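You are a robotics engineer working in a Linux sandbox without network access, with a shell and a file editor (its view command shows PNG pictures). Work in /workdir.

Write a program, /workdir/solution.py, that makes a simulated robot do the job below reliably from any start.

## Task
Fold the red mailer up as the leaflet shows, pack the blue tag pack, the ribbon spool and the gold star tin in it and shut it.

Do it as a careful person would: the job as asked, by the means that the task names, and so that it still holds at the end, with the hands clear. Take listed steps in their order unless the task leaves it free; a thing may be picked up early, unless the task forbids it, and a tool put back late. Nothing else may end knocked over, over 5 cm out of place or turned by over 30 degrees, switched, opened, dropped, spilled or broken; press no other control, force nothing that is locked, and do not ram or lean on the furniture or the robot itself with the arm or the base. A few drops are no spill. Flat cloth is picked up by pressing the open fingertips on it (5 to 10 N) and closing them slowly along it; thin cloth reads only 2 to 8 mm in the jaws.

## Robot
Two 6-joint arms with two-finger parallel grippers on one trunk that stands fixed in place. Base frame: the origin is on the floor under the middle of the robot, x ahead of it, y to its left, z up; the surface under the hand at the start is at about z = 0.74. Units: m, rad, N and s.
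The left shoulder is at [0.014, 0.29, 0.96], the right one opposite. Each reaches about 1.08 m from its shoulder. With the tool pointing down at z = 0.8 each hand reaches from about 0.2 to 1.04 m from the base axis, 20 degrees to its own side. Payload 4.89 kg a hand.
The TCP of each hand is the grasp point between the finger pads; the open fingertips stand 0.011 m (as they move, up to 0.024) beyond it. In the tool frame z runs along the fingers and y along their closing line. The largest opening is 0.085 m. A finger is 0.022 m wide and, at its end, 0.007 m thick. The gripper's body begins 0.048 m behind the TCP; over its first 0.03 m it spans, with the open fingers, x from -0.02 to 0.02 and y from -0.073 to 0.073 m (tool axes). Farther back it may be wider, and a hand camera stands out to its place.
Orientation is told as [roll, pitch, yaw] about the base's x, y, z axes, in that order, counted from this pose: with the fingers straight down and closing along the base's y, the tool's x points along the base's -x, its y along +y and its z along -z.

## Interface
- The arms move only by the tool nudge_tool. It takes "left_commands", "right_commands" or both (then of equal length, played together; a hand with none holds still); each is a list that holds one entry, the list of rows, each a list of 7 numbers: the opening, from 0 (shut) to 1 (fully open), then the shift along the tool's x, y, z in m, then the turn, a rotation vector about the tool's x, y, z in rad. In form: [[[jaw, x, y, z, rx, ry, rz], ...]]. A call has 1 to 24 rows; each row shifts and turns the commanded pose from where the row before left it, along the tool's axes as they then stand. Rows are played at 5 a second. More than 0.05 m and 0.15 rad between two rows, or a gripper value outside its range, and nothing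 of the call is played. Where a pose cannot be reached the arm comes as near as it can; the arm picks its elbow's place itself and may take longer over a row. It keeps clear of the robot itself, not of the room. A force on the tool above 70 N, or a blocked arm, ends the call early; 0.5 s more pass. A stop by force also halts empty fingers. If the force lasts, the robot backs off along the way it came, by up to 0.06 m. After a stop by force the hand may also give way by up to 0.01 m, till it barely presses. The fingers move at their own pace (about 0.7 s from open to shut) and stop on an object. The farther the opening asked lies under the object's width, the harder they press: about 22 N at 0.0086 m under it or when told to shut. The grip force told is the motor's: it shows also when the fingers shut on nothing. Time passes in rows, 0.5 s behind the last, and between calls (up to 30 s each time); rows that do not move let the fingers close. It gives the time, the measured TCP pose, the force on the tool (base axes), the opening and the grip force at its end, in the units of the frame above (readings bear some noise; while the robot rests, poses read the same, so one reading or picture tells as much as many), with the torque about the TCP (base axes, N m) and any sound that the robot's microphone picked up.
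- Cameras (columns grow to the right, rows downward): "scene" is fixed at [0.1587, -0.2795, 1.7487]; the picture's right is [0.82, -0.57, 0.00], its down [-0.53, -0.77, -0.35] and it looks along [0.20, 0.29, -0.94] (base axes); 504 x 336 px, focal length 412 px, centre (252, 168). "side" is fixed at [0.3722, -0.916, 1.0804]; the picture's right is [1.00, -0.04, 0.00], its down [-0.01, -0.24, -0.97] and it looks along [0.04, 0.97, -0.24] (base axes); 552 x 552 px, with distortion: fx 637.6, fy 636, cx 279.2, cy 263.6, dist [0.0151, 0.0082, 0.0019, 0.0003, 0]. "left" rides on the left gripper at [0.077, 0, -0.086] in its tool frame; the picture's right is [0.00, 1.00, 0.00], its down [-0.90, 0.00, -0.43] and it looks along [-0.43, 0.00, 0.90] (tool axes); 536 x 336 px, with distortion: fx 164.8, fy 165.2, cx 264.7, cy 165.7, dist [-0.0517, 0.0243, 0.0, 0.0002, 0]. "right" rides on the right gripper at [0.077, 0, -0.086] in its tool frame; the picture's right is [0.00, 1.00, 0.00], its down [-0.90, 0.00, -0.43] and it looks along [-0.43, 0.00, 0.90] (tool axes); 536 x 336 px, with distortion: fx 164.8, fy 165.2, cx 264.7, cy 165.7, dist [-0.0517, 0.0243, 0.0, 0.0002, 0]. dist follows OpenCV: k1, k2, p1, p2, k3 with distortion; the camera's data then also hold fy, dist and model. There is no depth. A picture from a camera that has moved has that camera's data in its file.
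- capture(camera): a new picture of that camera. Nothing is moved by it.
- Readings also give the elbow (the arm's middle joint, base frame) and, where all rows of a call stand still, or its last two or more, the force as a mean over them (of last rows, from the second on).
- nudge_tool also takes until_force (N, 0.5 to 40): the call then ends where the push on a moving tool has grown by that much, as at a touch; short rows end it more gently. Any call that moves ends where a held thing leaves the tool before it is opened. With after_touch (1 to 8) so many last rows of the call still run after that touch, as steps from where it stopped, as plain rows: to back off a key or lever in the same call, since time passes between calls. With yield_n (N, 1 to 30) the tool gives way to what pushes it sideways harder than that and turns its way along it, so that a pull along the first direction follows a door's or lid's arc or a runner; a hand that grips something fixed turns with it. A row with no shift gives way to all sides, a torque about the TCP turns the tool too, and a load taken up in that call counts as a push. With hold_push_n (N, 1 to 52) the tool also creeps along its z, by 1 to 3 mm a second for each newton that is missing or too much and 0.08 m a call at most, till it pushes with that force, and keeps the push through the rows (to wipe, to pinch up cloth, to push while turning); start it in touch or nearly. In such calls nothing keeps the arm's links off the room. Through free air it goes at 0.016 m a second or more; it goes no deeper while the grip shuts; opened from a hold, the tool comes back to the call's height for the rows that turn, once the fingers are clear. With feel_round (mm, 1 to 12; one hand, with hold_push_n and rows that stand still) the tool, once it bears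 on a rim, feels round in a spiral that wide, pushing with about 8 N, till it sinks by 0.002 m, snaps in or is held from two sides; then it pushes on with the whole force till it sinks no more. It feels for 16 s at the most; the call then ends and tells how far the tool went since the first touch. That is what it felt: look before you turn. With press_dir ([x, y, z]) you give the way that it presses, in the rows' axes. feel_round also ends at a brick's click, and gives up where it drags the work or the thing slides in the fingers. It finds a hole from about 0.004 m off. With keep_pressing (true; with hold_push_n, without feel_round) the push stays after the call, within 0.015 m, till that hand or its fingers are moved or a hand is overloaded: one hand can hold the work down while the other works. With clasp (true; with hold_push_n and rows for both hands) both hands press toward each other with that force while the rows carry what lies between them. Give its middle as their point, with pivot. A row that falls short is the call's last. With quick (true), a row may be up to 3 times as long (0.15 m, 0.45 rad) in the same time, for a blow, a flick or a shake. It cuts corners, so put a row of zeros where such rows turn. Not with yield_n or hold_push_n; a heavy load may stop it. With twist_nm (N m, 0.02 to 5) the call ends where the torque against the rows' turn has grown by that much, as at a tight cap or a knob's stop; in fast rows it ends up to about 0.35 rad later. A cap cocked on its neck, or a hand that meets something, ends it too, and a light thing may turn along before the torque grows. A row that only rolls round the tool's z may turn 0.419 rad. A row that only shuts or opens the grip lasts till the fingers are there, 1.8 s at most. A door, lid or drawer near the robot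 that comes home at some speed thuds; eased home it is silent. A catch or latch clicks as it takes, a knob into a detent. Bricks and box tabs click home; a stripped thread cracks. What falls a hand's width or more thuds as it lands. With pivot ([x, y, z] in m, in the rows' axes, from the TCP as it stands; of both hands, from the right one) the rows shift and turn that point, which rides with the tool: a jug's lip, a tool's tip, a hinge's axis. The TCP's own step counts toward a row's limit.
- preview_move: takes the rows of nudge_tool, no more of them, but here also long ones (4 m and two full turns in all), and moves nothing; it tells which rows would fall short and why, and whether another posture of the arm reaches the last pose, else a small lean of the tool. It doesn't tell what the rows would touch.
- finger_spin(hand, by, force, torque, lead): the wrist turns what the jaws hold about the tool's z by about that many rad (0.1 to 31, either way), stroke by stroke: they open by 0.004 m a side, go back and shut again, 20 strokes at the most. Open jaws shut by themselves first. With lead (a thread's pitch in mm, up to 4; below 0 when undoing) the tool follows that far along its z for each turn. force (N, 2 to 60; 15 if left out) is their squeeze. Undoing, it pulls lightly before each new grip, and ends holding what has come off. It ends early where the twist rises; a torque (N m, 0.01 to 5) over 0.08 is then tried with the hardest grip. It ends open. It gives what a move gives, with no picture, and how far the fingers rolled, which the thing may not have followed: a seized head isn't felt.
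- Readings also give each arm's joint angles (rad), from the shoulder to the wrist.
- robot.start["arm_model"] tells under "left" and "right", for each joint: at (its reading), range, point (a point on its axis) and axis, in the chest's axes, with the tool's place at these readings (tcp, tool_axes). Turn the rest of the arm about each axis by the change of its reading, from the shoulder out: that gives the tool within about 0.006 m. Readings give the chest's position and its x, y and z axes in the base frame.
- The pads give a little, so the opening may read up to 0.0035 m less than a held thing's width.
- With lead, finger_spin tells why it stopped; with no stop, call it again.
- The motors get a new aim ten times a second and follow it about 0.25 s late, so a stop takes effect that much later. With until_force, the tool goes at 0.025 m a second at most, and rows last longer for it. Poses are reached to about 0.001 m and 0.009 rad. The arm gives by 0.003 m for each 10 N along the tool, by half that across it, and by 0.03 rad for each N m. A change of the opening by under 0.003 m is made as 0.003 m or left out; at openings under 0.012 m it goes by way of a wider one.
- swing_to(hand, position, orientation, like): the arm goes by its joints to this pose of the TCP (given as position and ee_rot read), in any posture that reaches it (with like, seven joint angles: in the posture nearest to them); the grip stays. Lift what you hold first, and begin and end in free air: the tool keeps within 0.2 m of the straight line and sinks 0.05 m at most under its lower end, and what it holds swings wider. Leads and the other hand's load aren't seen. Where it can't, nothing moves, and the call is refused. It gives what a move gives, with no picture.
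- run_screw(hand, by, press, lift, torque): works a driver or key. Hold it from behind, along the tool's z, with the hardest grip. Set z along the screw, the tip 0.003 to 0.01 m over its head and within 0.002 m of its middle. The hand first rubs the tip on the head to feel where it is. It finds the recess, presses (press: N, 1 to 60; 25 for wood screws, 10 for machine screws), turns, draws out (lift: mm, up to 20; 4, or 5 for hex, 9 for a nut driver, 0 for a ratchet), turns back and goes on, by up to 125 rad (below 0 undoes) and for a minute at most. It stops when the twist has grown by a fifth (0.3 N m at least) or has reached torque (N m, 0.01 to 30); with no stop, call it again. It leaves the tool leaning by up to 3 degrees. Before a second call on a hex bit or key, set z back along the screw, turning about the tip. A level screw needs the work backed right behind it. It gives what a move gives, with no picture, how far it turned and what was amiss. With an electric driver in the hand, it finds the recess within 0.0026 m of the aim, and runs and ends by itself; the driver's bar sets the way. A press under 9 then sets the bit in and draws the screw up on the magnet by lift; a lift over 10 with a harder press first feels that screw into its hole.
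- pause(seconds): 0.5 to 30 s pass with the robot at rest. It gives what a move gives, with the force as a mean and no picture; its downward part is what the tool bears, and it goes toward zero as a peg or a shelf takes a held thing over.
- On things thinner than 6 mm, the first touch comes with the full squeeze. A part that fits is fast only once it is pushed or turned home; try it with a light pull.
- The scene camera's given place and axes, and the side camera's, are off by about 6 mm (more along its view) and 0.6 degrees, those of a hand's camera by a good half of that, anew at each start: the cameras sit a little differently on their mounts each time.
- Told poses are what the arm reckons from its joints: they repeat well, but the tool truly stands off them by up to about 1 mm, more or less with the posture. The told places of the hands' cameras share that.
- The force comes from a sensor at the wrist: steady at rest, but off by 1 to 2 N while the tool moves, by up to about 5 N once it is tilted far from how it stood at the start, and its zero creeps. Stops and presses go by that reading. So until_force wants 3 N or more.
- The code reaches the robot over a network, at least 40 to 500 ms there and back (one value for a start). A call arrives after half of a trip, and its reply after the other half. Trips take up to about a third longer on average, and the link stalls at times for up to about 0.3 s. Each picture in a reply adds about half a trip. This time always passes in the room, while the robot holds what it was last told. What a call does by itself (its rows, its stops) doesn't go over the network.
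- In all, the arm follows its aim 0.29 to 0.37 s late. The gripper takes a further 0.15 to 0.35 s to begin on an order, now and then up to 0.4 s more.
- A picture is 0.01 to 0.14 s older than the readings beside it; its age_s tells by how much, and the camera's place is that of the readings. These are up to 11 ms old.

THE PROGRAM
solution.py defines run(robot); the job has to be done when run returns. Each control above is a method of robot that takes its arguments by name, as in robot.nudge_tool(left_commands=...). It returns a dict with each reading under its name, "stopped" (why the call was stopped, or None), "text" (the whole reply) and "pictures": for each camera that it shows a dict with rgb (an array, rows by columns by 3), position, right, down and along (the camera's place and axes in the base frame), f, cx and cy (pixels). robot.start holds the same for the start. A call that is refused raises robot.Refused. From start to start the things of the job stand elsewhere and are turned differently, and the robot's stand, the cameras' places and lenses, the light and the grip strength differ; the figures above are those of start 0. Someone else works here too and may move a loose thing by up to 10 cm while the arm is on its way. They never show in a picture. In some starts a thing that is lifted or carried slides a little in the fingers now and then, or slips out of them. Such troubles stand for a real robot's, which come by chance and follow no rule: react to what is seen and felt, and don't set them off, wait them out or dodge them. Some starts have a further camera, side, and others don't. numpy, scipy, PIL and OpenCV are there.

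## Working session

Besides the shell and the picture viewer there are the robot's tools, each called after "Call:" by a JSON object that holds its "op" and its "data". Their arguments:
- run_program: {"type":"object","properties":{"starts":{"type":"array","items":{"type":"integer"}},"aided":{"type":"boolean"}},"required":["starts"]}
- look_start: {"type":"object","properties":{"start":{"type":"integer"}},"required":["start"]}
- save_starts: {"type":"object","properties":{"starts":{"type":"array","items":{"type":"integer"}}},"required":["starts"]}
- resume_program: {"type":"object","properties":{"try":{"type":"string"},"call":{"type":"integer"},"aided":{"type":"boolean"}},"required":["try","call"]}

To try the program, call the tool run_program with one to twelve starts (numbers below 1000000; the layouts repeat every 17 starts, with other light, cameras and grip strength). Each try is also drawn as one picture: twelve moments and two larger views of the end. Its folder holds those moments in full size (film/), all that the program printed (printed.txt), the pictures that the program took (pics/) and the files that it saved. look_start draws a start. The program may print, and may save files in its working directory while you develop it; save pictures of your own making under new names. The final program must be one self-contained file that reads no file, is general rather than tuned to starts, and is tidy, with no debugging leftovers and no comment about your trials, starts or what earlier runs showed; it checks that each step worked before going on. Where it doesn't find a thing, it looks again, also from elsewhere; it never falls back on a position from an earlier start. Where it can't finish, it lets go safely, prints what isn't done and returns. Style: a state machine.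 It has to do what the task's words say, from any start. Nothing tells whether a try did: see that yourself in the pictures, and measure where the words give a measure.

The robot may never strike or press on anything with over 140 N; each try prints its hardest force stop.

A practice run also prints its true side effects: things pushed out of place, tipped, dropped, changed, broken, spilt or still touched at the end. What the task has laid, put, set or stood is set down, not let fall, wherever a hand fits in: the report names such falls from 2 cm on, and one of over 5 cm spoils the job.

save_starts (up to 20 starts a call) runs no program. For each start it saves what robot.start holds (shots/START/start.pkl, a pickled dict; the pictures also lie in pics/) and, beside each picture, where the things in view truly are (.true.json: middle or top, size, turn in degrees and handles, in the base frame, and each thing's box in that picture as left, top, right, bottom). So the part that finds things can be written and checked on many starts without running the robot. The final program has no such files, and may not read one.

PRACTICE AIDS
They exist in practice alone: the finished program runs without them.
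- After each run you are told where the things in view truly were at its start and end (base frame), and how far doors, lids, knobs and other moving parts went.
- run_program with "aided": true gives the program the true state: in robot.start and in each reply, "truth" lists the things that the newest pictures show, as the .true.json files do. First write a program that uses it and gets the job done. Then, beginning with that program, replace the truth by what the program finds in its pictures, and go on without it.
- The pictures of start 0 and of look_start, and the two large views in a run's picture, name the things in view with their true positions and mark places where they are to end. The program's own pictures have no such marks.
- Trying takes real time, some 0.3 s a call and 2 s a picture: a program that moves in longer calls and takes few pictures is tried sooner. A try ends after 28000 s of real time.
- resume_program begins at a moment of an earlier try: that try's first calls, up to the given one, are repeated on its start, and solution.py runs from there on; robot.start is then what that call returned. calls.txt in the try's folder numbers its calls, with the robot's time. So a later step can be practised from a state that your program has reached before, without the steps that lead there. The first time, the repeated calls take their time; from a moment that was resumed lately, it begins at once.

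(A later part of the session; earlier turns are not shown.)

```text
truly, at the end (base frame, m): red mailer middle [0.593, 0.095, 0.741], turned -87.0 degrees; blue tag pack middle [0.6, 0.137, 0.751], turned 8.0 degrees; red mailer inside top [0.597, 0.095, 0.743], turned -87.0 degrees; ribbon spool middle [0.624, 0.077, 0.751], turned -61.0 degrees; gold star tin middle [0.567, 0.075, 0.751], turned -86.0 degrees; red mailer left lid wing middle [0.627, 0.178, 0.876], turned to 91.8 degrees (shut 90.0, open 0.0); red mailer right lid wing middle [0.635, 0.019, 0.875], turned to 99.2 degrees (shut 90.0, open 0.0); red mailer left wall top middle [0.589, 0.185, 0.814], turned to 92.8 degrees (shut 90.0, open 0.0); red mailer right wall top middle [0.598, 0.005, 0.814], turned to 92.4 degrees (shut 90.0, open 0.0); red mailer left front ear middle [0.555, 0.183, 0.777], turned to 89.6 degrees (shut 90.0, open 0.0); red mailer right front ear middle [0.564, 0.003, 0.777], turned to 89.6 degrees (shut 90.0, open 0.0); red mailer left outer wall middle [0.589, 0.188, 0.778], turned to 89.6 degrees (shut 90.0, open 0.0); red mailer tuck flap middle [0.653, 0.098, 0.966], turned to 15.6 degrees (shut 90.0, open 0.0); red mailer right outer wall middle [0.598, 0.001, 0.778], turned to 89.6 degrees (shut 90.0, open 0.0); red mailer left inner wall middle [0.589, 0.181, 0.778], turned to 86.6 degrees (shut 90.0, open 0.0); red mailer right inner wall middle [0.598, 0.008, 0.778], turned to 87.0 degrees (shut 90.0, open 0.0)
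truly, parts that move: red mailer back wall turns from 90 (shut) to 0 (open) degrees: -0 at the start, -0 to 161.5 on the way, 89.1 at the end; red mailer lid turns from 90 (shut) to 0 (open) degrees: -0 at the start, -3.4 to 8.9 on the way, -1.2 at the end; red mailer left lid wing turns from 90 (shut) to 0 (open) degrees: 0 at the start, 0 to 163.4 on the way, 91.8 at the end; red mailer left back ear turns from 90 (shut) to 0 (open) degrees: 0 at the start, -75 to 152.1 on the way, 89.5 at the end; red mailer right lid wing turns from 90 (shut) to 0 (open) degrees: 0 at the start, 0 to 166 on the way, 99.2 at the end; red mailer right back ear turns from 90 (shut) to 0 (open) degrees: 0 at the start, -75 to 152.2 on the way, 89.5 at the end; red mailer tuck flap turns from 90 (shut) to 0 (open) degrees: -0 at the start, -6.9 to 79.7 on the way, 15.6 at the end; red mailer left outer wall turns from 90 (shut) to 0 (open) degrees: 0 at the start, 0 to 90.4 on the way, 89.6 at the end
search
survey
raise lid
set wall back wall
raise front
set wall front wall
fold ears right
fold ears left
raise side left
roll side left
raise side right
roll side right
pack blue tag pack
make room
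make room
pack ribbon spool
pack gold star tin
fold wing left
fold wing right
  setback: the wing stands too wide
fold wing right
  setback: the wing stands too wide
fold wing right
  setback: the wing stands too wide
fold wing right
  setback: the wing stands too wide
fold wing right
  setback: the wing stands too wide
Not done: "fold wing right" and the steps after it.

start 220: the program ran to its end; ended at 801 s after 456 calls; force stops 0; side effects: none; picture: runs/048_start220/film.png
truly, at the start (base frame, m): red mailer middle [0.699, 0.136, 0.741], turned -129.0 degrees; blue tag pack middle [0.542, -0.188, 0.756], turned -148.0 degrees; red mailer inside top [0.702, 0.134, 0.743], turned -129.0 degrees; ribbon spool middle [0.446, -0.036, 0.756], turned -148.0 degrees; gold star tin middle [0.494, -0.112, 0.756], turned -148.0 degrees; red mailer left front ear middle [0.698, 0.288, 0.741], turned to -0.0 degrees (shut 90.0, open 0.0); goods board middle [0.494, -0.112, 0.744], turned -148.0 degrees; red mailer front wall middle [0.623, 0.198, 0.741], turned to 0.0 degrees (shut 90.0, open 0.0); red mailer left outer wall middle [0.781, 0.237, 0.741], turned to 0.0 degrees (shut 90.0, open 0.0); red mailer left wall top middle [0.806, 0.268, 0.741], turned to 0.0 degrees (shut 90.0, open 0.0); red mailer left inner wall middle [0.83, 0.299, 0.741], turned to 0.0 degrees (shut 90.0, open 0.0); red mailer right inner wall middle [0.567, -0.026, 0.741], turned to 0.0 degrees (shut 90.0, open 0.0); red mailer right lid wing middle [0.781, -0.071, 0.741], turned to 0.0 degrees (shut 90.0, open 0.0); red mailer right back ear middle [0.7, -0.016, 0.741], turned to 0.0 degrees (shut 90.0, open 0.0); red mailer right wall top middle [0.592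, 0.004, 0.741], turned to 0.0 degrees (shut 90.0, open 0.0); red mailer right front ear middle [0.55, 0.106, 0.741], turned to -0.0 degrees (shut 90.0, open 0.0)
truly, at the end (base frame, m): red mailer middle [0.705, 0.085, 0.741], turned -74.0 degrees; blue tag pack middle [0.697, 0.126, 0.751], turned 19.0 degrees; red mailer inside top [0.709, 0.086, 0.743], turned -74.0 degrees; ribbon spool middle [0.737, 0.075, 0.751], turned -148.0 degrees; gold star tin middle [0.685, 0.06, 0.751], turned -147.0 degrees; red mailer left wall top middle [0.68, 0.172, 0.815], turned to 88.9 degrees (shut 90.0, open 0.0); red mailer right wall top middle [0.729, -0.002, 0.814], turned to 92.9 degrees (shut 90.0, open 0.0); red mailer right front ear middle [0.696, -0.011, 0.777], turned to 89.6 degrees (shut 90.0, open 0.0); red mailer left front ear middle [0.648, 0.162, 0.777], turned to 89.5 degrees (shut 90.0, open 0.0); red mailer left outer wall middle [0.68, 0.175, 0.778], turned to 89.6 degrees (shut 90.0, open 0.0); red mailer right outer wall middle [0.73, -0.005, 0.778], turned to 89.6 degrees (shut 90.0, open 0.0); red mailer right lid wing middle [0.727, 0.008, 0.785], turned to 95.0 degrees (shut 90.0, open 0.0); red mailer left lid wing middle [0.685, 0.161, 0.785], turned to 96.4 degrees (shut 90.0, open 0.0); red mailer left inner wall middle [0.682, 0.168, 0.779], turned to 90.6 degrees (shut 90.0, open 0.0); red mailer right inner wall middle [0.728, 0.002, 0.778], turned to 86.6 degrees (shut 90.0, open 0.0); red mailer left back ear middle [0.713, 0.181, 0.776], turned to 89.6 degrees (shut 90.0, open 0.0)
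truly, parts that move: red mailer left front ear turns from 90 (shut) to 0 (open) degrees: -0 at the start, -71.2 to 154.4 on the way, 89.5 at the end; red mailer front wall turns from 90 (shut) to 0 (open) degrees: 0 at the start, 0 to 160.6 on the way, 89.4 at the end; red mailer left outer wall turns from 90 (shut) to 0 (open) degrees: 0 at the start, -1.4 to 90.4 on the way, 89.6 at the end; red mailer left wall top turns from 90 (shut) to 0 (open) degrees: 0 at the start, -4 to 90.3 on the way, 88.9 at the end; red mailer left inner wall turns from 90 (shut) to 0 (open) degrees: 0 at the start, -0.1 to 125.3 on the way, 90.6 at the end; red mailer right inner wall turns from 90 (shut) to 0 (open) degrees: 0 at the start, 0 to 129.6 on the way, 86.6 at the end; red mailer right lid wing turns from 90 (shut) to 0 (open) degrees: 0 at the start, 0 to 163.6 on the way, 95 at the end; red mailer right back ear turns from 90 (shut) to 0 (open) degrees: 0 at the start, -73 to 151.7 on the way, 89.6 at the end
search
survey
raise lid
  setback: the edge slipped off the finger
raise lid
set wall back wall
slide
slide
raise front
set wall front wall
fold ears right
fold ears left
raise side left
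roll side left
raise side right
roll side right
pack blue tag pack
make room
make room
pack ribbon spool
pack gold star tin
fold wing left
fold wing right
bend flap
shut lid
inspect
shut lid
  setback: stopped in row 3 (right hand): the arm was blocked (forearm on something outside); the commanded pose is now the measured one
shut lid
  setback: stopped in row 24 (right hand): the arm was blocked (forearm on something outside); the commanded pose is now the measured one
shut lid
  setback: stopped in row 3 (right hand): the arm was blocked (forearm on something outside); the commanded pose is now the measured one
shut lid
  setback: stopped in row 24 (right hand): the arm was blocked (forearm on something outside); the commanded pose is now the measured one
Not done: "shut lid" and the steps after it.

start 216: the program ran to its end; ended at 689 s after 378 calls; force stops 0; side effects: none; picture: runs/048_start216/film.png
truly, at the start (base frame, m): red mailer middle [0.319, 0.172, 0.741], turned -79.0 degrees; blue tag pack middle [0.492, -0.225, 0.756], turned -92.0 degrees; red mailer inside top [0.322, 0.173, 0.743], turned -79.0 degrees; ribbon spool middle [0.312, -0.219, 0.756], turned -92.0 degrees; gold star tin middle [0.402, -0.222, 0.756], turned -92.0 degrees; red mailer tuck flap middle [0.6, 0.228, 0.741], turned to -0.0 degrees (shut 90.0, open 0.0); red mailer lid middle [0.509, 0.21, 0.741], turned to 0.0 degrees (shut 90.0, open 0.0); red mailer left lid wing middle [0.488, 0.318, 0.741], turned to 0.0 degrees (shut 90.0, open 0.0); red mailer right lid wing middle [0.531, 0.103, 0.741], turned to 0.0 degrees (shut 90.0, open 0.0); goods board middle [0.402, -0.222, 0.744], turned -92.0 degrees; red mailer back wall middle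 [0.415, 0.191, 0.741], turned to -0.0 degrees (shut 90.0, open 0.0); red mailer left back ear middle [0.39, 0.307, 0.741], turned to 0.0 degrees (shut 90.0, open 0.0); red mailer right back ear middle [0.436, 0.076, 0.741], turned to 0.0 degrees (shut 90.0, open 0.0); mailer leaflet middle [0.853, 0.051, 0.873], turned -88.0 degrees; red mailer left outer wall middle [0.293, 0.3, 0.741], turned to 0.0 degrees (shut 90.0, open 0.0); red mailer right outer wall middle [0.344, 0.045, 0.741], turned to 0.0 degrees (shut 90.0, open 0.0)
truly, at the end (base frame, m): red mailer middle [0.58, 0.137, 0.741], turned -94.0 degrees; blue tag pack middle [0.587, 0.179, 0.751], turned 0.0 degrees; red mailer inside top [0.584, 0.137, 0.743], turned -94.0 degrees; ribbon spool middle [0.609, 0.117, 0.751], turned -62.0 degrees; gold star tin middle [0.554, 0.122, 0.751], turned -93.0 degrees; red mailer front wall middle [0.518, 0.141, 0.778], turned to 89.3 degrees (shut 90.0, open 0.0); red mailer tuck flap middle [0.521, 0.141, 0.777], turned to 88.5 degrees (shut 90.0, open 0.0); red mailer lid middle [0.58, 0.137, 0.812], turned to 91.2 degrees (shut 90.0, open 0.0); red mailer right front ear middle [0.539, 0.049, 0.777], turned to 89.5 degrees (shut 90.0, open 0.0); red mailer right wall top middle [0.573, 0.047, 0.814], turned to 92.3 degrees (shut 90.0, open 0.0); red mailer left wall top middle [0.586, 0.227, 0.814], turned to 93.1 degrees (shut 90.0, open 0.0); red mailer right lid wing middle [0.575, 0.058, 0.785], turned to 95.7 degrees (shut 90.0, open 0.0); red mailer right inner wall middle [0.574, 0.051, 0.778], turned to 87.1 degrees (shut 90.0, open 0.0); red mailer left front ear middle [0.552, 0.229, 0.777], turned to 89.6 degrees (shut 90.0, open 0.0); red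 mailer right outer wall middle [0.573, 0.044, 0.778], turned to 89.6 degrees (shut 90.0, open 0.0); red mailer left lid wing middle [0.587, 0.217, 0.785], turned to 93.9 degrees (shut 90.0, open 0.0)
truly, parts that move: red mailer tuck flap turns from 90 (shut) to 0 (open) degrees: -0 at the start, -6.3 to 107 on the way, 88.5 at the end; red mailer lid turns from 90 (shut) to 0 (open) degrees: 0 at the start, -3.3 to 91.2 on the way, 91.2 at the end; red mailer left lid wing turns from 90 (shut) to 0 (open) degrees: 0 at the start, 0 to 162.7 on the way, 93.9 at the end; red mailer right lid wing turns from 90 (shut) to 0 (open) degrees: 0 at the start, 0 to 164.6 on the way, 95.7 at the end; red mailer back wall turns from 90 (shut) to 0 (open) degrees: -0 at the start, -0 to 161.4 on the way, 91 at the end; red mailer left back ear turns from 90 (shut) to 0 (open) degrees: 0 at the start, -74.8 to 151.6 on the way, 89.6 at the end; red mailer right back ear turns from 90 (shut) to 0 (open) degrees: 0 at the start, -74.8 to 152.8 on the way, 89.6 at the end; red mailer left outer wall turns from 90 (shut) to 0 (open) degrees: 0 at the start, 0 to 90.4 on the way, 89.6 at the end
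search
survey
raise lid
set wall back wall
raise front
set wall front wall
fold ears right
fold ears left
raise side left
roll side left
raise side right
roll side right
pack blue tag pack
make room
make room
pack ribbon spool
pack gold star tin
fold wing left
fold wing right
bend flap
shut lid
inspect
shut lid
  setback: stopped in row 24 (right hand): the arm was blocked (forearm on something outside); the commanded pose is now the measured one
  the right hand could not get clear: a pose is out of reach
shut lid
  setback: a pose is out of reach
  the right hand could not get clear: a pose is out of reach
shut lid
  setback: a pose is out of reach
  the right hand could not get clear: a pose is out of reach
shut lid
  setback: a pose is out of reach
  the right hand could not get clear: a pose is out of reach
  the right hand could not get clear: a pose is out of reach
Not done: "shut lid" and the steps after it.

start 218: the program ran to its end; ended at 688 s after 358 calls; force stops 0; side effects: none; picture: runs/048_start218/film.png
truly, at the start (base frame, m): red mailer middle [0.447, 0.252, 0.741], turned -84.0 degrees; blue tag pack middle [0.574, -0.131, 0.756], turned -86.0 degrees; red mailer inside top [0.451, 0.253, 0.743], turned -84.0 degrees; ribbon spool middle [0.394, -0.143, 0.756], turned -86.0 degrees; gold star tin middle [0.484, -0.137, 0.756], turned -86.0 degrees; red mailer left lid wing middle [0.63, 0.381, 0.741], turned to 0.0 degrees (shut 90.0, open 0.0); red mailer left back ear middle [0.531, 0.379, 0.741], turned to 0.0 degrees (shut 90.0, open 0.0); red mailer lid middle [0.641, 0.272, 0.741], turned to -0.0 degrees (shut 90.0, open 0.0); red mailer tuck flap middle [0.733, 0.281, 0.741], turned to -0.0 degrees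 (shut 90.0, open 0.0); red mailer back wall middle [0.545, 0.262, 0.741], turned to -0.0 degrees (shut 90.0, open 0.0); red mailer left outer wall middle [0.434, 0.382, 0.741], turned to 0.0 degrees (shut 90.0, open 0.0); red mailer left wall top middle [0.43, 0.421, 0.741], turned to 0.0 degrees (shut 90.0, open 0.0); red mailer left inner wall middle [0.426, 0.46, 0.741], turned to 0.0 degrees (shut 90.0, open 0.0); red mailer right lid wing middle [0.652, 0.163, 0.741], turned to 0.0 degrees (shut 90.0, open 0.0); red mailer right back ear middle [0.555, 0.145, 0.741], turned to 0.0 degrees (shut 90.0, open 0.0); mailer leaflet middle [0.951, 0.215, 0.873], turned -82.0 degrees
truly, at the end (base frame, m): red mailer middle [0.617, 0.244, 0.741], turned -88.0 degrees; blue tag pack middle [0.62, 0.288, 0.751], turned 10.0 degrees; red mailer inside top [0.621, 0.244, 0.743], turned -88.0 degrees; ribbon spool middle [0.646, 0.23, 0.751], turned -84.0 degrees; gold star tin middle [0.592, 0.227, 0.751], turned -85.0 degrees; red mailer right wall top middle [0.62, 0.154, 0.814], turned to 92.5 degrees (shut 90.0, open 0.0); red mailer left wall top middle [0.614, 0.334, 0.814], turned to 93.3 degrees (shut 90.0, open 0.0); red mailer right front ear middle [0.586, 0.153, 0.777], turned to 89.6 degrees (shut 90.0, open 0.0); red mailer right outer wall middle [0.62, 0.151, 0.778], turned to 89.6 degrees (shut 90.0, open 0.0); red mailer left front ear middle [0.579, 0.333, 0.777], turned to 89.5 degrees (shut 90.0, open 0.0); red mailer right lid wing middle [0.621, 0.165, 0.785], turned to 96.0 degrees (shut 90.0, open 0.0); red mailer right inner wall middle [0.62, 0.158, 0.778], turned to 86.9 degrees (shut 90.0, open 0.0); red mailer left outer wall middle [0.613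, 0.337, 0.778], turned to 89.6 degrees (shut 90.0, open 0.0); red mailer left lid wing middle [0.615, 0.323, 0.785], turned to 95.4 degrees (shut 90.0, open 0.0); red mailer left inner wall middle [0.614, 0.33, 0.778], turned to 86.1 degrees (shut 90.0, open 0.0); red mailer right back ear middle [0.653, 0.155, 0.776], turned to 89.6 degrees (shut 90.0, open 0.0)
truly, parts that move: red mailer left lid wing turns from 90 (shut) to 0 (open) degrees: 0 at the start, 0 to 162.9 on the way, 95.4 at the end; red mailer left back ear turns from 90 (shut) to 0 (open) degrees: 0 at the start, -75.2 to 149.4 on the way, 89.6 at the end; red mailer lid turns from 90 (shut) to 0 (open) degrees: -0 at the start, -3.5 to 91.2 on the way, 91.2 at the end; red mailer tuck flap turns from 90 (shut) to 0 (open) degrees: -0 at the start, -7.4 to 107.3 on the way, 88.5 at the end; red mailer back wall turns from 90 (shut) to 0 (open) degrees: -0 at the start, -0 to 161.6 on the way, 91 at the end; red mailer left outer wall turns from 90 (shut) to 0 (open) degrees: 0 at the start, 0 to 90.4 on the way, 89.6 at the end; red mailer left wall top turns from 90 (shut) to 0 (open) degrees: 0 at the start, -4 to 94.9 on the way, 93.3 at the end; red mailer left inner wall turns from 90 (shut) to 0 (open) degrees: 0 at the start, 0 to 127 on the way, 86.1 at the end
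search
survey
raise lid
set wall back wall
raise front
set wall front wall
fold ears right
fold ears left
raise side left
roll side left
raise side right
roll side right
pack blue tag pack
make room
make room
pack ribbon spool
pack gold star tin
fold wing left
  setback: the wing stands too wide
fold wing left
fold wing right
bend flap
shut lid
inspect
The mailer is folded, packed and shut.

start 219: the program ran to its end; ended at 767 s after 397 calls; force stops 0; side effects: none; picture: runs/048_start219/film.png
truly, at the start (base frame, m): red mailer middle [0.407, 0.256, 0.741], turned -68.0 degrees; blue tag pack middle [0.56, -0.115, 0.756], turned -92.0 degrees; red mailer inside top [0.41, 0.258, 0.743], turned -68.0 degrees; ribbon spool middle [0.38, -0.108, 0.756], turned -92.0 degrees; gold star tin middle [0.47, -0.111, 0.756], turned -92.0 degrees; red mailer back wall middle [0.498, 0.293, 0.741], turned to -0.0 degrees (shut 90.0, open 0.0); red mailer lid middle [0.587, 0.329, 0.741], turned to -0.0 degrees (shut 90.0, open 0.0); red mailer right back ear middle [0.54, 0.183, 0.741], turned to 0.0 degrees (shut 90.0, open 0.0); red mailer right lid wing middle [0.628, 0.227, 0.741], turned to 0.0 degrees (shut 90.0, open 0.0); red mailer left back ear middle [0.453, 0.401, 0.741], turned to 0.0 degrees (shut 90.0, open 0.0); red mailer left lid wing middle [0.546, 0.43, 0.741], turned to 0.0 degrees (shut 90.0, open 0.0); red mailer tuck flap middle [0.673, 0.363, 0.741], turned to -0.0 degrees (shut 90.0, open 0.0); red mailer right outer wall middle [0.455, 0.136, 0.741], turned to 0.0 degrees (shut 90.0, open 0.0); goods board middle [0.47, -0.111, 0.744], turned -92.0 degrees; red mailer left outer wall middle [0.358, 0.377,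 0.741], turned to 0.0 degrees (shut 90.0, open 0.0); red mailer right wall top middle [0.47, 0.099, 0.741], turned to 0.0 degrees (shut 90.0, open 0.0)
truly, at the end (base frame, m): red mailer middle [0.612, 0.237, 0.741], turned -88.0 degrees; blue tag pack middle [0.616, 0.278, 0.751], turned -175.0 degrees; red mailer inside top [0.616, 0.237, 0.743], turned -88.0 degrees; ribbon spool middle [0.643, 0.22, 0.751], turned -92.0 degrees; gold star tin middle [0.587, 0.217, 0.751], turned -92.0 degrees; red mailer left wall top middle [0.609, 0.327, 0.814], turned to 92.9 degrees (shut 90.0, open 0.0); red mailer right wall top middle [0.616, 0.146, 0.814], turned to 92.4 degrees (shut 90.0, open 0.0); red mailer left front ear middle [0.575, 0.325, 0.777], turned to 89.6 degrees (shut 90.0, open 0.0); red mailer right front ear middle [0.581, 0.145, 0.777], turned to 89.6 degrees (shut 90.0, open 0.0); red mailer left outer wall middle [0.609, 0.33, 0.778], turned to 89.6 degrees (shut 90.0, open 0.0); red mailer right outer wall middle [0.616, 0.143, 0.778], turned to 89.6 degrees (shut 90.0, open 0.0); red mailer left lid wing middle [0.611, 0.317, 0.785], turned to 94.2 degrees (shut 90.0, open 0.0); red mailer right lid wing middle [0.617, 0.157, 0.785], turned to 95.7 degrees (shut 90.0, open 0.0); red mailer left inner wall middle [0.609, 0.323, 0.778], turned to 86.5 degrees (shut 90.0, open 0.0); red mailer right inner wall middle [0.615, 0.15, 0.778], turned to 87.0 degrees (shut 90.0, open 0.0); red mailer right back ear middle [0.649, 0.148, 0.776], turned to 89.6 degrees (shut 90.0, open 0.0)
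truly, parts that move: red mailer back wall turns from 90 (shut) to 0 (open) degrees: -0 at the start, -0 to 161.3 on the way, 90.9 at the end; red mailer lid turns from 90 (shut) to 0 (open) degrees: -0 at the start, -3.5 to 91.2 on the way, 91.1 at the end; red mailer right back ear turns from 90 (shut) to 0 (open) degrees: 0 at the start, -74.2 to 151.9 on the way, 89.6 at the end; red mailer right lid wing turns from 90 (shut) to 0 (open) degrees: 0 at the start, 0 to 164 on the way, 95.7 at the end; red mailer left back ear turns from 90 (shut) to 0 (open) degrees: 0 at the start, -74.2 to 151.5 on the way, 89.6 at the end; red mailer left lid wing turns from 90 (shut) to 0 (open) degrees: 0 at the start, 0 to 161.6 on the way, 94.2 at the end; red mailer tuck flap turns from 90 (shut) to 0 (open) degrees: -0 at the start, -6.3 to 108.3 on the way, 88.5 at the end; red mailer right outer wall turns from 90 (shut) to 0 (open) degrees: 0 at the start, -2.1 to 90.4 on the way, 89.6 at the end
search
survey
raise lid
set wall back wall
raise front
set wall front wall
fold ears right
fold ears left
raise side left
roll side left
raise side right
roll side right
pack blue tag pack
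make room
make room
pack ribbon spool
pack gold star tin
fold wing left
fold wing right
bend flap
shut lid
inspect
shut lid
  setback: stopped in row 24 (right hand): the arm was blocked (forearm on something outside); the commanded pose is now the measured one
shut lid
  setback: stopped in row 24 (right hand): the arm was blocked (forearm on something outside); the commanded pose is now the measured one
shut lid
  setback: stopped in row 24 (right hand): the arm was blocked (forearm on something outside); the commanded pose is now the measured one
shut lid
  setback: stopped in row 3 (right hand): the arm was blocked (forearm on something outside); the commanded pose is now the measured one
Not done: "shut lid" and the steps after it.

start 204: the program ran to its end; ended at 671 s after 348 calls; force stops 0; side effects: none; picture: runs/048_start204/film.png
truly, at the start (base frame, m): red mailer middle [0.33, 0.094, 0.741], turned -75.0 degrees; blue tag pack middle [0.456, -0.27, 0.756], turned -78.0 degrees; red mailer inside top [0.334, 0.095, 0.743], turned -75.0 degrees; ribbon spool middle [0.28, -0.307, 0.756], turned -78.0 degrees; gold star tin middle [0.368, -0.289, 0.756], turned -78.0 degrees; red mailer right lid wing middle [0.547, 0.04, 0.741], turned to 0.0 degrees (shut 90.0, open 0.0); red mailer right back ear middle [0.454, 0.007, 0.741], turned to 0.0 degrees (shut 90.0, open 0.0); red mailer lid middle [0.518, 0.146, 0.741], turned to -0.0 degrees (shut 90.0, open 0.0); red mailer tuck flap middle [0.607, 0.17, 0.741], turned to -0.0 degrees (shut 90.0, open 0.0); red mailer back wall middle [0.425, 0.12, 0.741], turned to -0.0 degrees (shut 90.0, open 0.0); mailer leaflet middle [0.817, 0.146, 0.873], turned -84.0 degrees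; red mailer right outer wall middle [0.364, -0.031, 0.741], turned to 0.0 degrees (shut 90.0, open 0.0); red mailer right wall top middle [0.375, -0.069, 0.741], turned to 0.0 degrees (shut 90.0, open 0.0); red mailer right inner wall middle [0.385, -0.107, 0.741], turned to 0.0 degrees (shut 90.0, open 0.0); goods board middle [0.368, -0.289, 0.744], turned -78.0 degrees; red mailer left lid wing middle [0.489, 0.251, 0.741], turned to 0.0 degrees (shut 90.0, open 0.0)
truly, at the end (base frame, m): red mailer middle [0.543, 0.08, 0.741], turned -94.0 degrees; blue tag pack middle [0.55, 0.121, 0.751], turned -2.0 degrees; red mailer inside top [0.547, 0.08, 0.743], turned -94.0 degrees; ribbon spool middle [0.572, 0.059, 0.751], turned 12.0 degrees; gold star tin middle [0.517, 0.064, 0.751], turned -78.0 degrees; red mailer right wall top middle [0.537, -0.01, 0.814], turned to 92.6 degrees (shut 90.0, open 0.0); red mailer left wall top middle [0.549, 0.17, 0.814], turned to 91.8 degrees (shut 90.0, open 0.0); red mailer right front ear middle [0.503, -0.007, 0.777], turned to 89.6 degrees (shut 90.0, open 0.0); red mailer left front ear middle [0.515, 0.172, 0.777], turned to 89.5 degrees (shut 90.0, open 0.0); red mailer right outer wall middle [0.537, -0.013, 0.778], turned to 89.6 degrees (shut 90.0, open 0.0); red mailer left outer wall middle [0.549, 0.174, 0.778], turned to 89.6 degrees (shut 90.0, open 0.0); red mailer right lid wing middle [0.539, 0.001, 0.785], turned to 96.6 degrees (shut 90.0, open 0.0); red mailer left lid wing middle [0.55, 0.159, 0.785], turned to 96.5 degrees (shut 90.0, open 0.0); red mailer right inner wall middle [0.538, -0.006, 0.778], turned to 86.8 degrees (shut 90.0, open 0.0); red mailer left inner wall middle [0.549, 0.166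, 0.778], turned to 87.6 degrees (shut 90.0, open 0.0); red mailer right back ear middle [0.57, -0.012, 0.776], turned to 89.6 degrees (shut 90.0, open 0.0)
truly, parts that move: red mailer right lid wing turns from 90 (shut) to 0 (open) degrees: 0 at the start, 0 to 165.5 on the way, 96.6 at the end; red mailer right back ear turns from 90 (shut) to 0 (open) degrees: 0 at the start, -75.2 to 150.5 on the way, 89.6 at the end; red mailer lid turns from 90 (shut) to 0 (open) degrees: -0 at the start, -3.4 to 91.2 on the way, 91.2 at the end; red mailer tuck flap turns from 90 (shut) to 0 (open) degrees: -0 at the start, -6.3 to 105.1 on the way, 88.5 at the end; red mailer back wall turns from 90 (shut) to 0 (open) degrees: -0 at the start, -0 to 161.5 on the way, 91 at the end; red mailer right outer wall turns from 90 (shut) to 0 (open) degrees: 0 at the start, 0 to 90.4 on the way, 89.6 at the end; red mailer right wall top turns from 90 (shut) to 0 (open) degrees: 0 at the start, -3.6 to 94.5 on the way, 92.6 at the end; red mailer right inner wall turns from 90 (shut) to 0 (open) degrees: 0 at the start, 0 to 128.9 on the way, 86.8 at the end
search
survey
raise lid
set wall back wall
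raise front
set wall front wall
fold ears right
fold ears left
raise side left
roll side left
raise side right
roll side right
pack blue tag pack
make room
make room
pack ribbon spool
pack gold star tin
fold wing left
fold wing right
bend flap
shut lid
inspect
The mailer is folded, packed and shut.

start 206: the program ran to its end; ended at 830 s after 451 calls; force stops 0; side effects: none; picture: runs/048_start206/film.png
truly, at the start (base frame, m): red mailer middle [0.338, 0.141, 0.741], turned -96.0 degrees; blue tag pack middle [0.492, -0.188, 0.756], turned -92.0 degrees; red mailer inside top [0.342, 0.141, 0.743], turned -96.0 degrees; ribbon spool middle [0.312, -0.181, 0.756], turned -92.0 degrees; gold star tin middle [0.402, -0.185, 0.756], turned -92.0 degrees; red mailer left lid wing middle [0.543, 0.23, 0.741], turned to 0.0 degrees (shut 90.0, open 0.0); red mailer tuck flap middle [0.623, 0.112, 0.741], turned to -0.0 degrees (shut 90.0, open 0.0); red mailer lid middle [0.531, 0.121, 0.741], turned to -0.0 degrees (shut 90.0, open 0.0); mailer leaflet middle [0.798, 0.071, 0.873], turned -94.0 degrees; red mailer left back ear middle [0.446, 0.248, 0.741], turned to 0.0 degrees (shut 90.0, open 0.0); red mailer back wall middle [0.435, 0.131, 0.741], turned to -0.0 degrees (shut 90.0, open 0.0); goods board middle [0.402, -0.185, 0.744], turned -92.0 degrees; red mailer right lid wing middle [0.52, 0.012, 0.741], turned to 0.0 degrees (shut 90.0, open 0.0); red mailer left outer wall middle [0.351, 0.271, 0.741], turned to 0.0 degrees (shut 90.0, open 0.0); red mailer left wall top middle [0.355, 0.31, 0.741], turned to 0.0 degrees (shut 90.0, open 0.0); red mailer left inner wall middle [0.359, 0.349, 0.741], turned to 0.0 degrees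 (shut 90.0, open 0.0)
truly, at the end (base frame, m): red mailer middle [0.537, 0.175, 0.741], turned -99.0 degrees; blue tag pack middle [0.551, 0.216, 0.751], turned -3.0 degrees; red mailer inside top [0.541, 0.175, 0.743], turned -99.0 degrees; ribbon spool middle [0.564, 0.152, 0.751], turned -92.0 degrees; gold star tin middle [0.509, 0.16, 0.751], turned -91.0 degrees; red mailer right wall top middle [0.523, 0.086, 0.814], turned to 92.2 degrees (shut 90.0, open 0.0); red mailer left wall top middle [0.551, 0.264, 0.814], turned to 92.8 degrees (shut 90.0, open 0.0); red mailer left front ear middle [0.517, 0.269, 0.777], turned to 89.6 degrees (shut 90.0, open 0.0); red mailer right front ear middle [0.49, 0.091, 0.777], turned to 89.6 degrees (shut 90.0, open 0.0); red mailer right outer wall middle [0.523, 0.083, 0.778], turned to 89.6 degrees (shut 90.0, open 0.0); red mailer left outer wall middle [0.551, 0.268, 0.778], turned to 89.6 degrees (shut 90.0, open 0.0); red mailer right lid wing middle [0.526, 0.097, 0.785], turned to 95.6 degrees (shut 90.0, open 0.0); red mailer left lid wing middle [0.55, 0.253, 0.785], turned to 96.1 degrees (shut 90.0, open 0.0); red mailer right inner wall middle [0.524, 0.09, 0.778], turned to 87.2 degrees (shut 90.0, open 0.0); red mailer left inner wall middle [0.55, 0.261, 0.778], turned to 86.6 degrees (shut 90.0, open 0.0); red mailer right back ear middle [0.556, 0.081, 0.776], turned to 89.6 degrees (shut 90.0, open 0.0)
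truly, parts that move: red mailer left lid wing turns from 90 (shut) to 0 (open) degrees: 0 at the start, 0 to 164.7 on the way, 96.1 at the end; red mailer tuck flap turns from 90 (shut) to 0 (open) degrees: -0 at the start, -6.4 to 109.5 on the way, 88.5 at the end; red mailer lid turns from 90 (shut) to 0 (open) degrees: -0 at the start, -3.7 to 91.2 on the way, 91.1 at the end; red mailer left back ear turns from 90 (shut) to 0 (open) degrees: 0 at the start, -75.4 to 152.3 on the way, 89.6 at the end; red mailer back wall turns from 90 (shut) to 0 (open) degrees: -0 at the start, -0 to 161.6 on the way, 90.9 at the end; red mailer right lid wing turns from 90 (shut) to 0 (open) degrees: 0 at the start, 0 to 165.1 on the way, 95.6 at the end; red mailer left outer wall turns from 90 (shut) to 0 (open) degrees: 0 at the start, 0 to 90.4 on the way, 89.6 at the end; red mailer left wall top turns from 90 (shut) to 0 (open) degrees: 0 at the start, -3.7 to 94.8 on the way, 92.8 at the end
search
survey
raise lid
set wall back wall
raise front
set wall front wall
fold ears right
fold ears left
raise side left
roll side left
raise side right
roll side right
pack blue tag pack
  setback: a finger came down on something by the blue tag pack; spread it away
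pack blue tag pack
  setback: a finger came down on something by the blue tag pack; spread it away
pack blue tag pack
  setback: a finger came down on something by the blue tag pack; spread it away
pack blue tag pack
make room
make room
pack ribbon spool
pack gold star tin
fold wing left
fold wing right
bend flap
shut lid
inspect
shut lid
  setback: a pose is out of reach
shut lid
  setback: a pose is out of reach
shut lid
  setback: a pose is out of reach
shut lid
  setback: a pose is out of reach
Not done: "shut lid" and the steps after it.

start 207: the program ran to its end; ended at 695 s after 343 calls; force stops 0; side effects: none; picture: runs/048_start207/film.png
truly, at the start (base frame, m): red mailer middle [0.382, 0.091, 0.741], turned -62.0 degrees; blue tag pack middle [0.529, -0.259, 0.756], turned -92.0 degrees; red mailer inside top [0.385, 0.093, 0.743], turned -62.0 degrees; ribbon spool middle [0.349, -0.253, 0.756], turned -92.0 degrees; gold star tin middle [0.439, -0.256, 0.756], turned -92.0 degrees; red mailer tuck flap middle [0.635, 0.227, 0.741], turned to -0.0 degrees (shut 90.0, open 0.0); red mailer lid middle [0.553, 0.184, 0.741], turned to -0.0 degrees (shut 90.0, open 0.0); red mailer right lid wing middle [0.605, 0.087, 0.741], turned to 0.0 degrees (shut 90.0, open 0.0); red mailer left lid wing middle [0.502, 0.28, 0.741], turned to 0.0 degrees (shut 90.0, open 0.0); goods board middle [0.439, -0.256, 0.744], turned -92.0 degrees; red mailer back wall middle [0.468, 0.138, 0.741], turned to -0.0 degrees (shut 90.0, open 0.0); red mailer right back ear middle [0.523, 0.034, 0.741], turned to 0.0 degrees (shut 90.0, open 0.0); mailer leaflet middle [0.911, -0.009, 0.873], turned -94.0 degrees; red mailer left back ear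 middle [0.411, 0.241, 0.741], turned to 0.0 degrees (shut 90.0, open 0.0); red mailer right inner wall middle [0.481, -0.093, 0.741], turned to 0.0 degrees (shut 90.0, open 0.0); red mailer right outer wall middle [0.444, -0.023, 0.741], turned to 0.0 degrees (shut 90.0, open 0.0)
truly, at the end (base frame, m): red mailer middle [0.629, 0.084, 0.741], turned -83.0 degrees; blue tag pack middle [0.629, 0.127, 0.751], turned -169.0 degrees; red mailer inside top [0.633, 0.085, 0.743], turned -83.0 degrees; ribbon spool middle [0.661, 0.069, 0.751], turned -62.0 degrees; gold star tin middle [0.607, 0.063, 0.751], turned -92.0 degrees; red mailer right wall top middle [0.639, -0.005, 0.814], turned to 93.0 degrees (shut 90.0, open 0.0); red mailer left wall top middle [0.619, 0.174, 0.814], turned to 93.0 degrees (shut 90.0, open 0.0); red mailer right front ear middle [0.605, -0.009, 0.777], turned to 89.6 degrees (shut 90.0, open 0.0); red mailer left front ear middle [0.585, 0.17, 0.777], turned to 89.5 degrees (shut 90.0, open 0.0); red mailer right outer wall middle [0.64, -0.009, 0.778], turned to 89.6 degrees (shut 90.0, open 0.0); red mailer left outer wall middle [0.618, 0.177, 0.778], turned to 89.6 degrees (shut 90.0, open 0.0); red mailer right lid wing middle [0.639, 0.007, 0.785], turned to 97.8 degrees (shut 90.0, open 0.0); red mailer left lid wing middle [0.621, 0.163, 0.785], turned to 97.1 degrees (shut 90.0, open 0.0); red mailer right inner wall middle [0.639, -0.002, 0.778], turned to 86.4 degrees (shut 90.0, open 0.0); red mailer left inner wall middle [0.619, 0.17, 0.778], turned to 86.5 degrees (shut 90.0, open 0.0); red mailer right back ear middle [0.672, -0.001, 0.776], turned to 89.6 degrees (shut 90.0, open 0.0)
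truly, parts that move: red mailer tuck flap turns from 90 (shut) to 0 (open) degrees: -0 at the start, -6.6 to 106.9 on the way, 88.5 at the end; red mailer lid turns from 90 (shut) to 0 (open) degrees: -0 at the start, -3.6 to 91.2 on the way, 91.2 at the end; red mailer right lid wing turns from 90 (shut) to 0 (open) degrees: 0 at the start, 0 to 166.1 on the way, 97.8 at the end; red mailer left lid wing turns from 90 (shut) to 0 (open) degrees: 0 at the start, 0 to 166.6 on the way, 97.1 at the end; red mailer back wall turns from 90 (shut) to 0 (open) degrees: -0 at the start, -0 to 161.7 on the way, 91 at the end; red mailer right back ear turns from 90 (shut) to 0 (open) degrees: 0 at the start, -75.5 to 151.2 on the way, 89.6 at the end; red mailer left back ear turns from 90 (shut) to 0 (open) degrees: 0 at the start, -75.5 to 152.9 on the way, 89.6 at the end; red mailer right inner wall turns from 90 (shut) to 0 (open) degrees: 0 at the start, 0 to 129.2 on the way, 86.4 at the end
search
survey
raise lid
set wall back wall
raise front
set wall front wall
fold ears right
fold ears left
raise side left
roll side left
raise side right
roll side right
pack blue tag pack
make room
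make room
pack ribbon spool
pack gold star tin
fold wing left
fold wing right
bend flap
shut lid
inspect
The mailer is folded, packed and shut.
```

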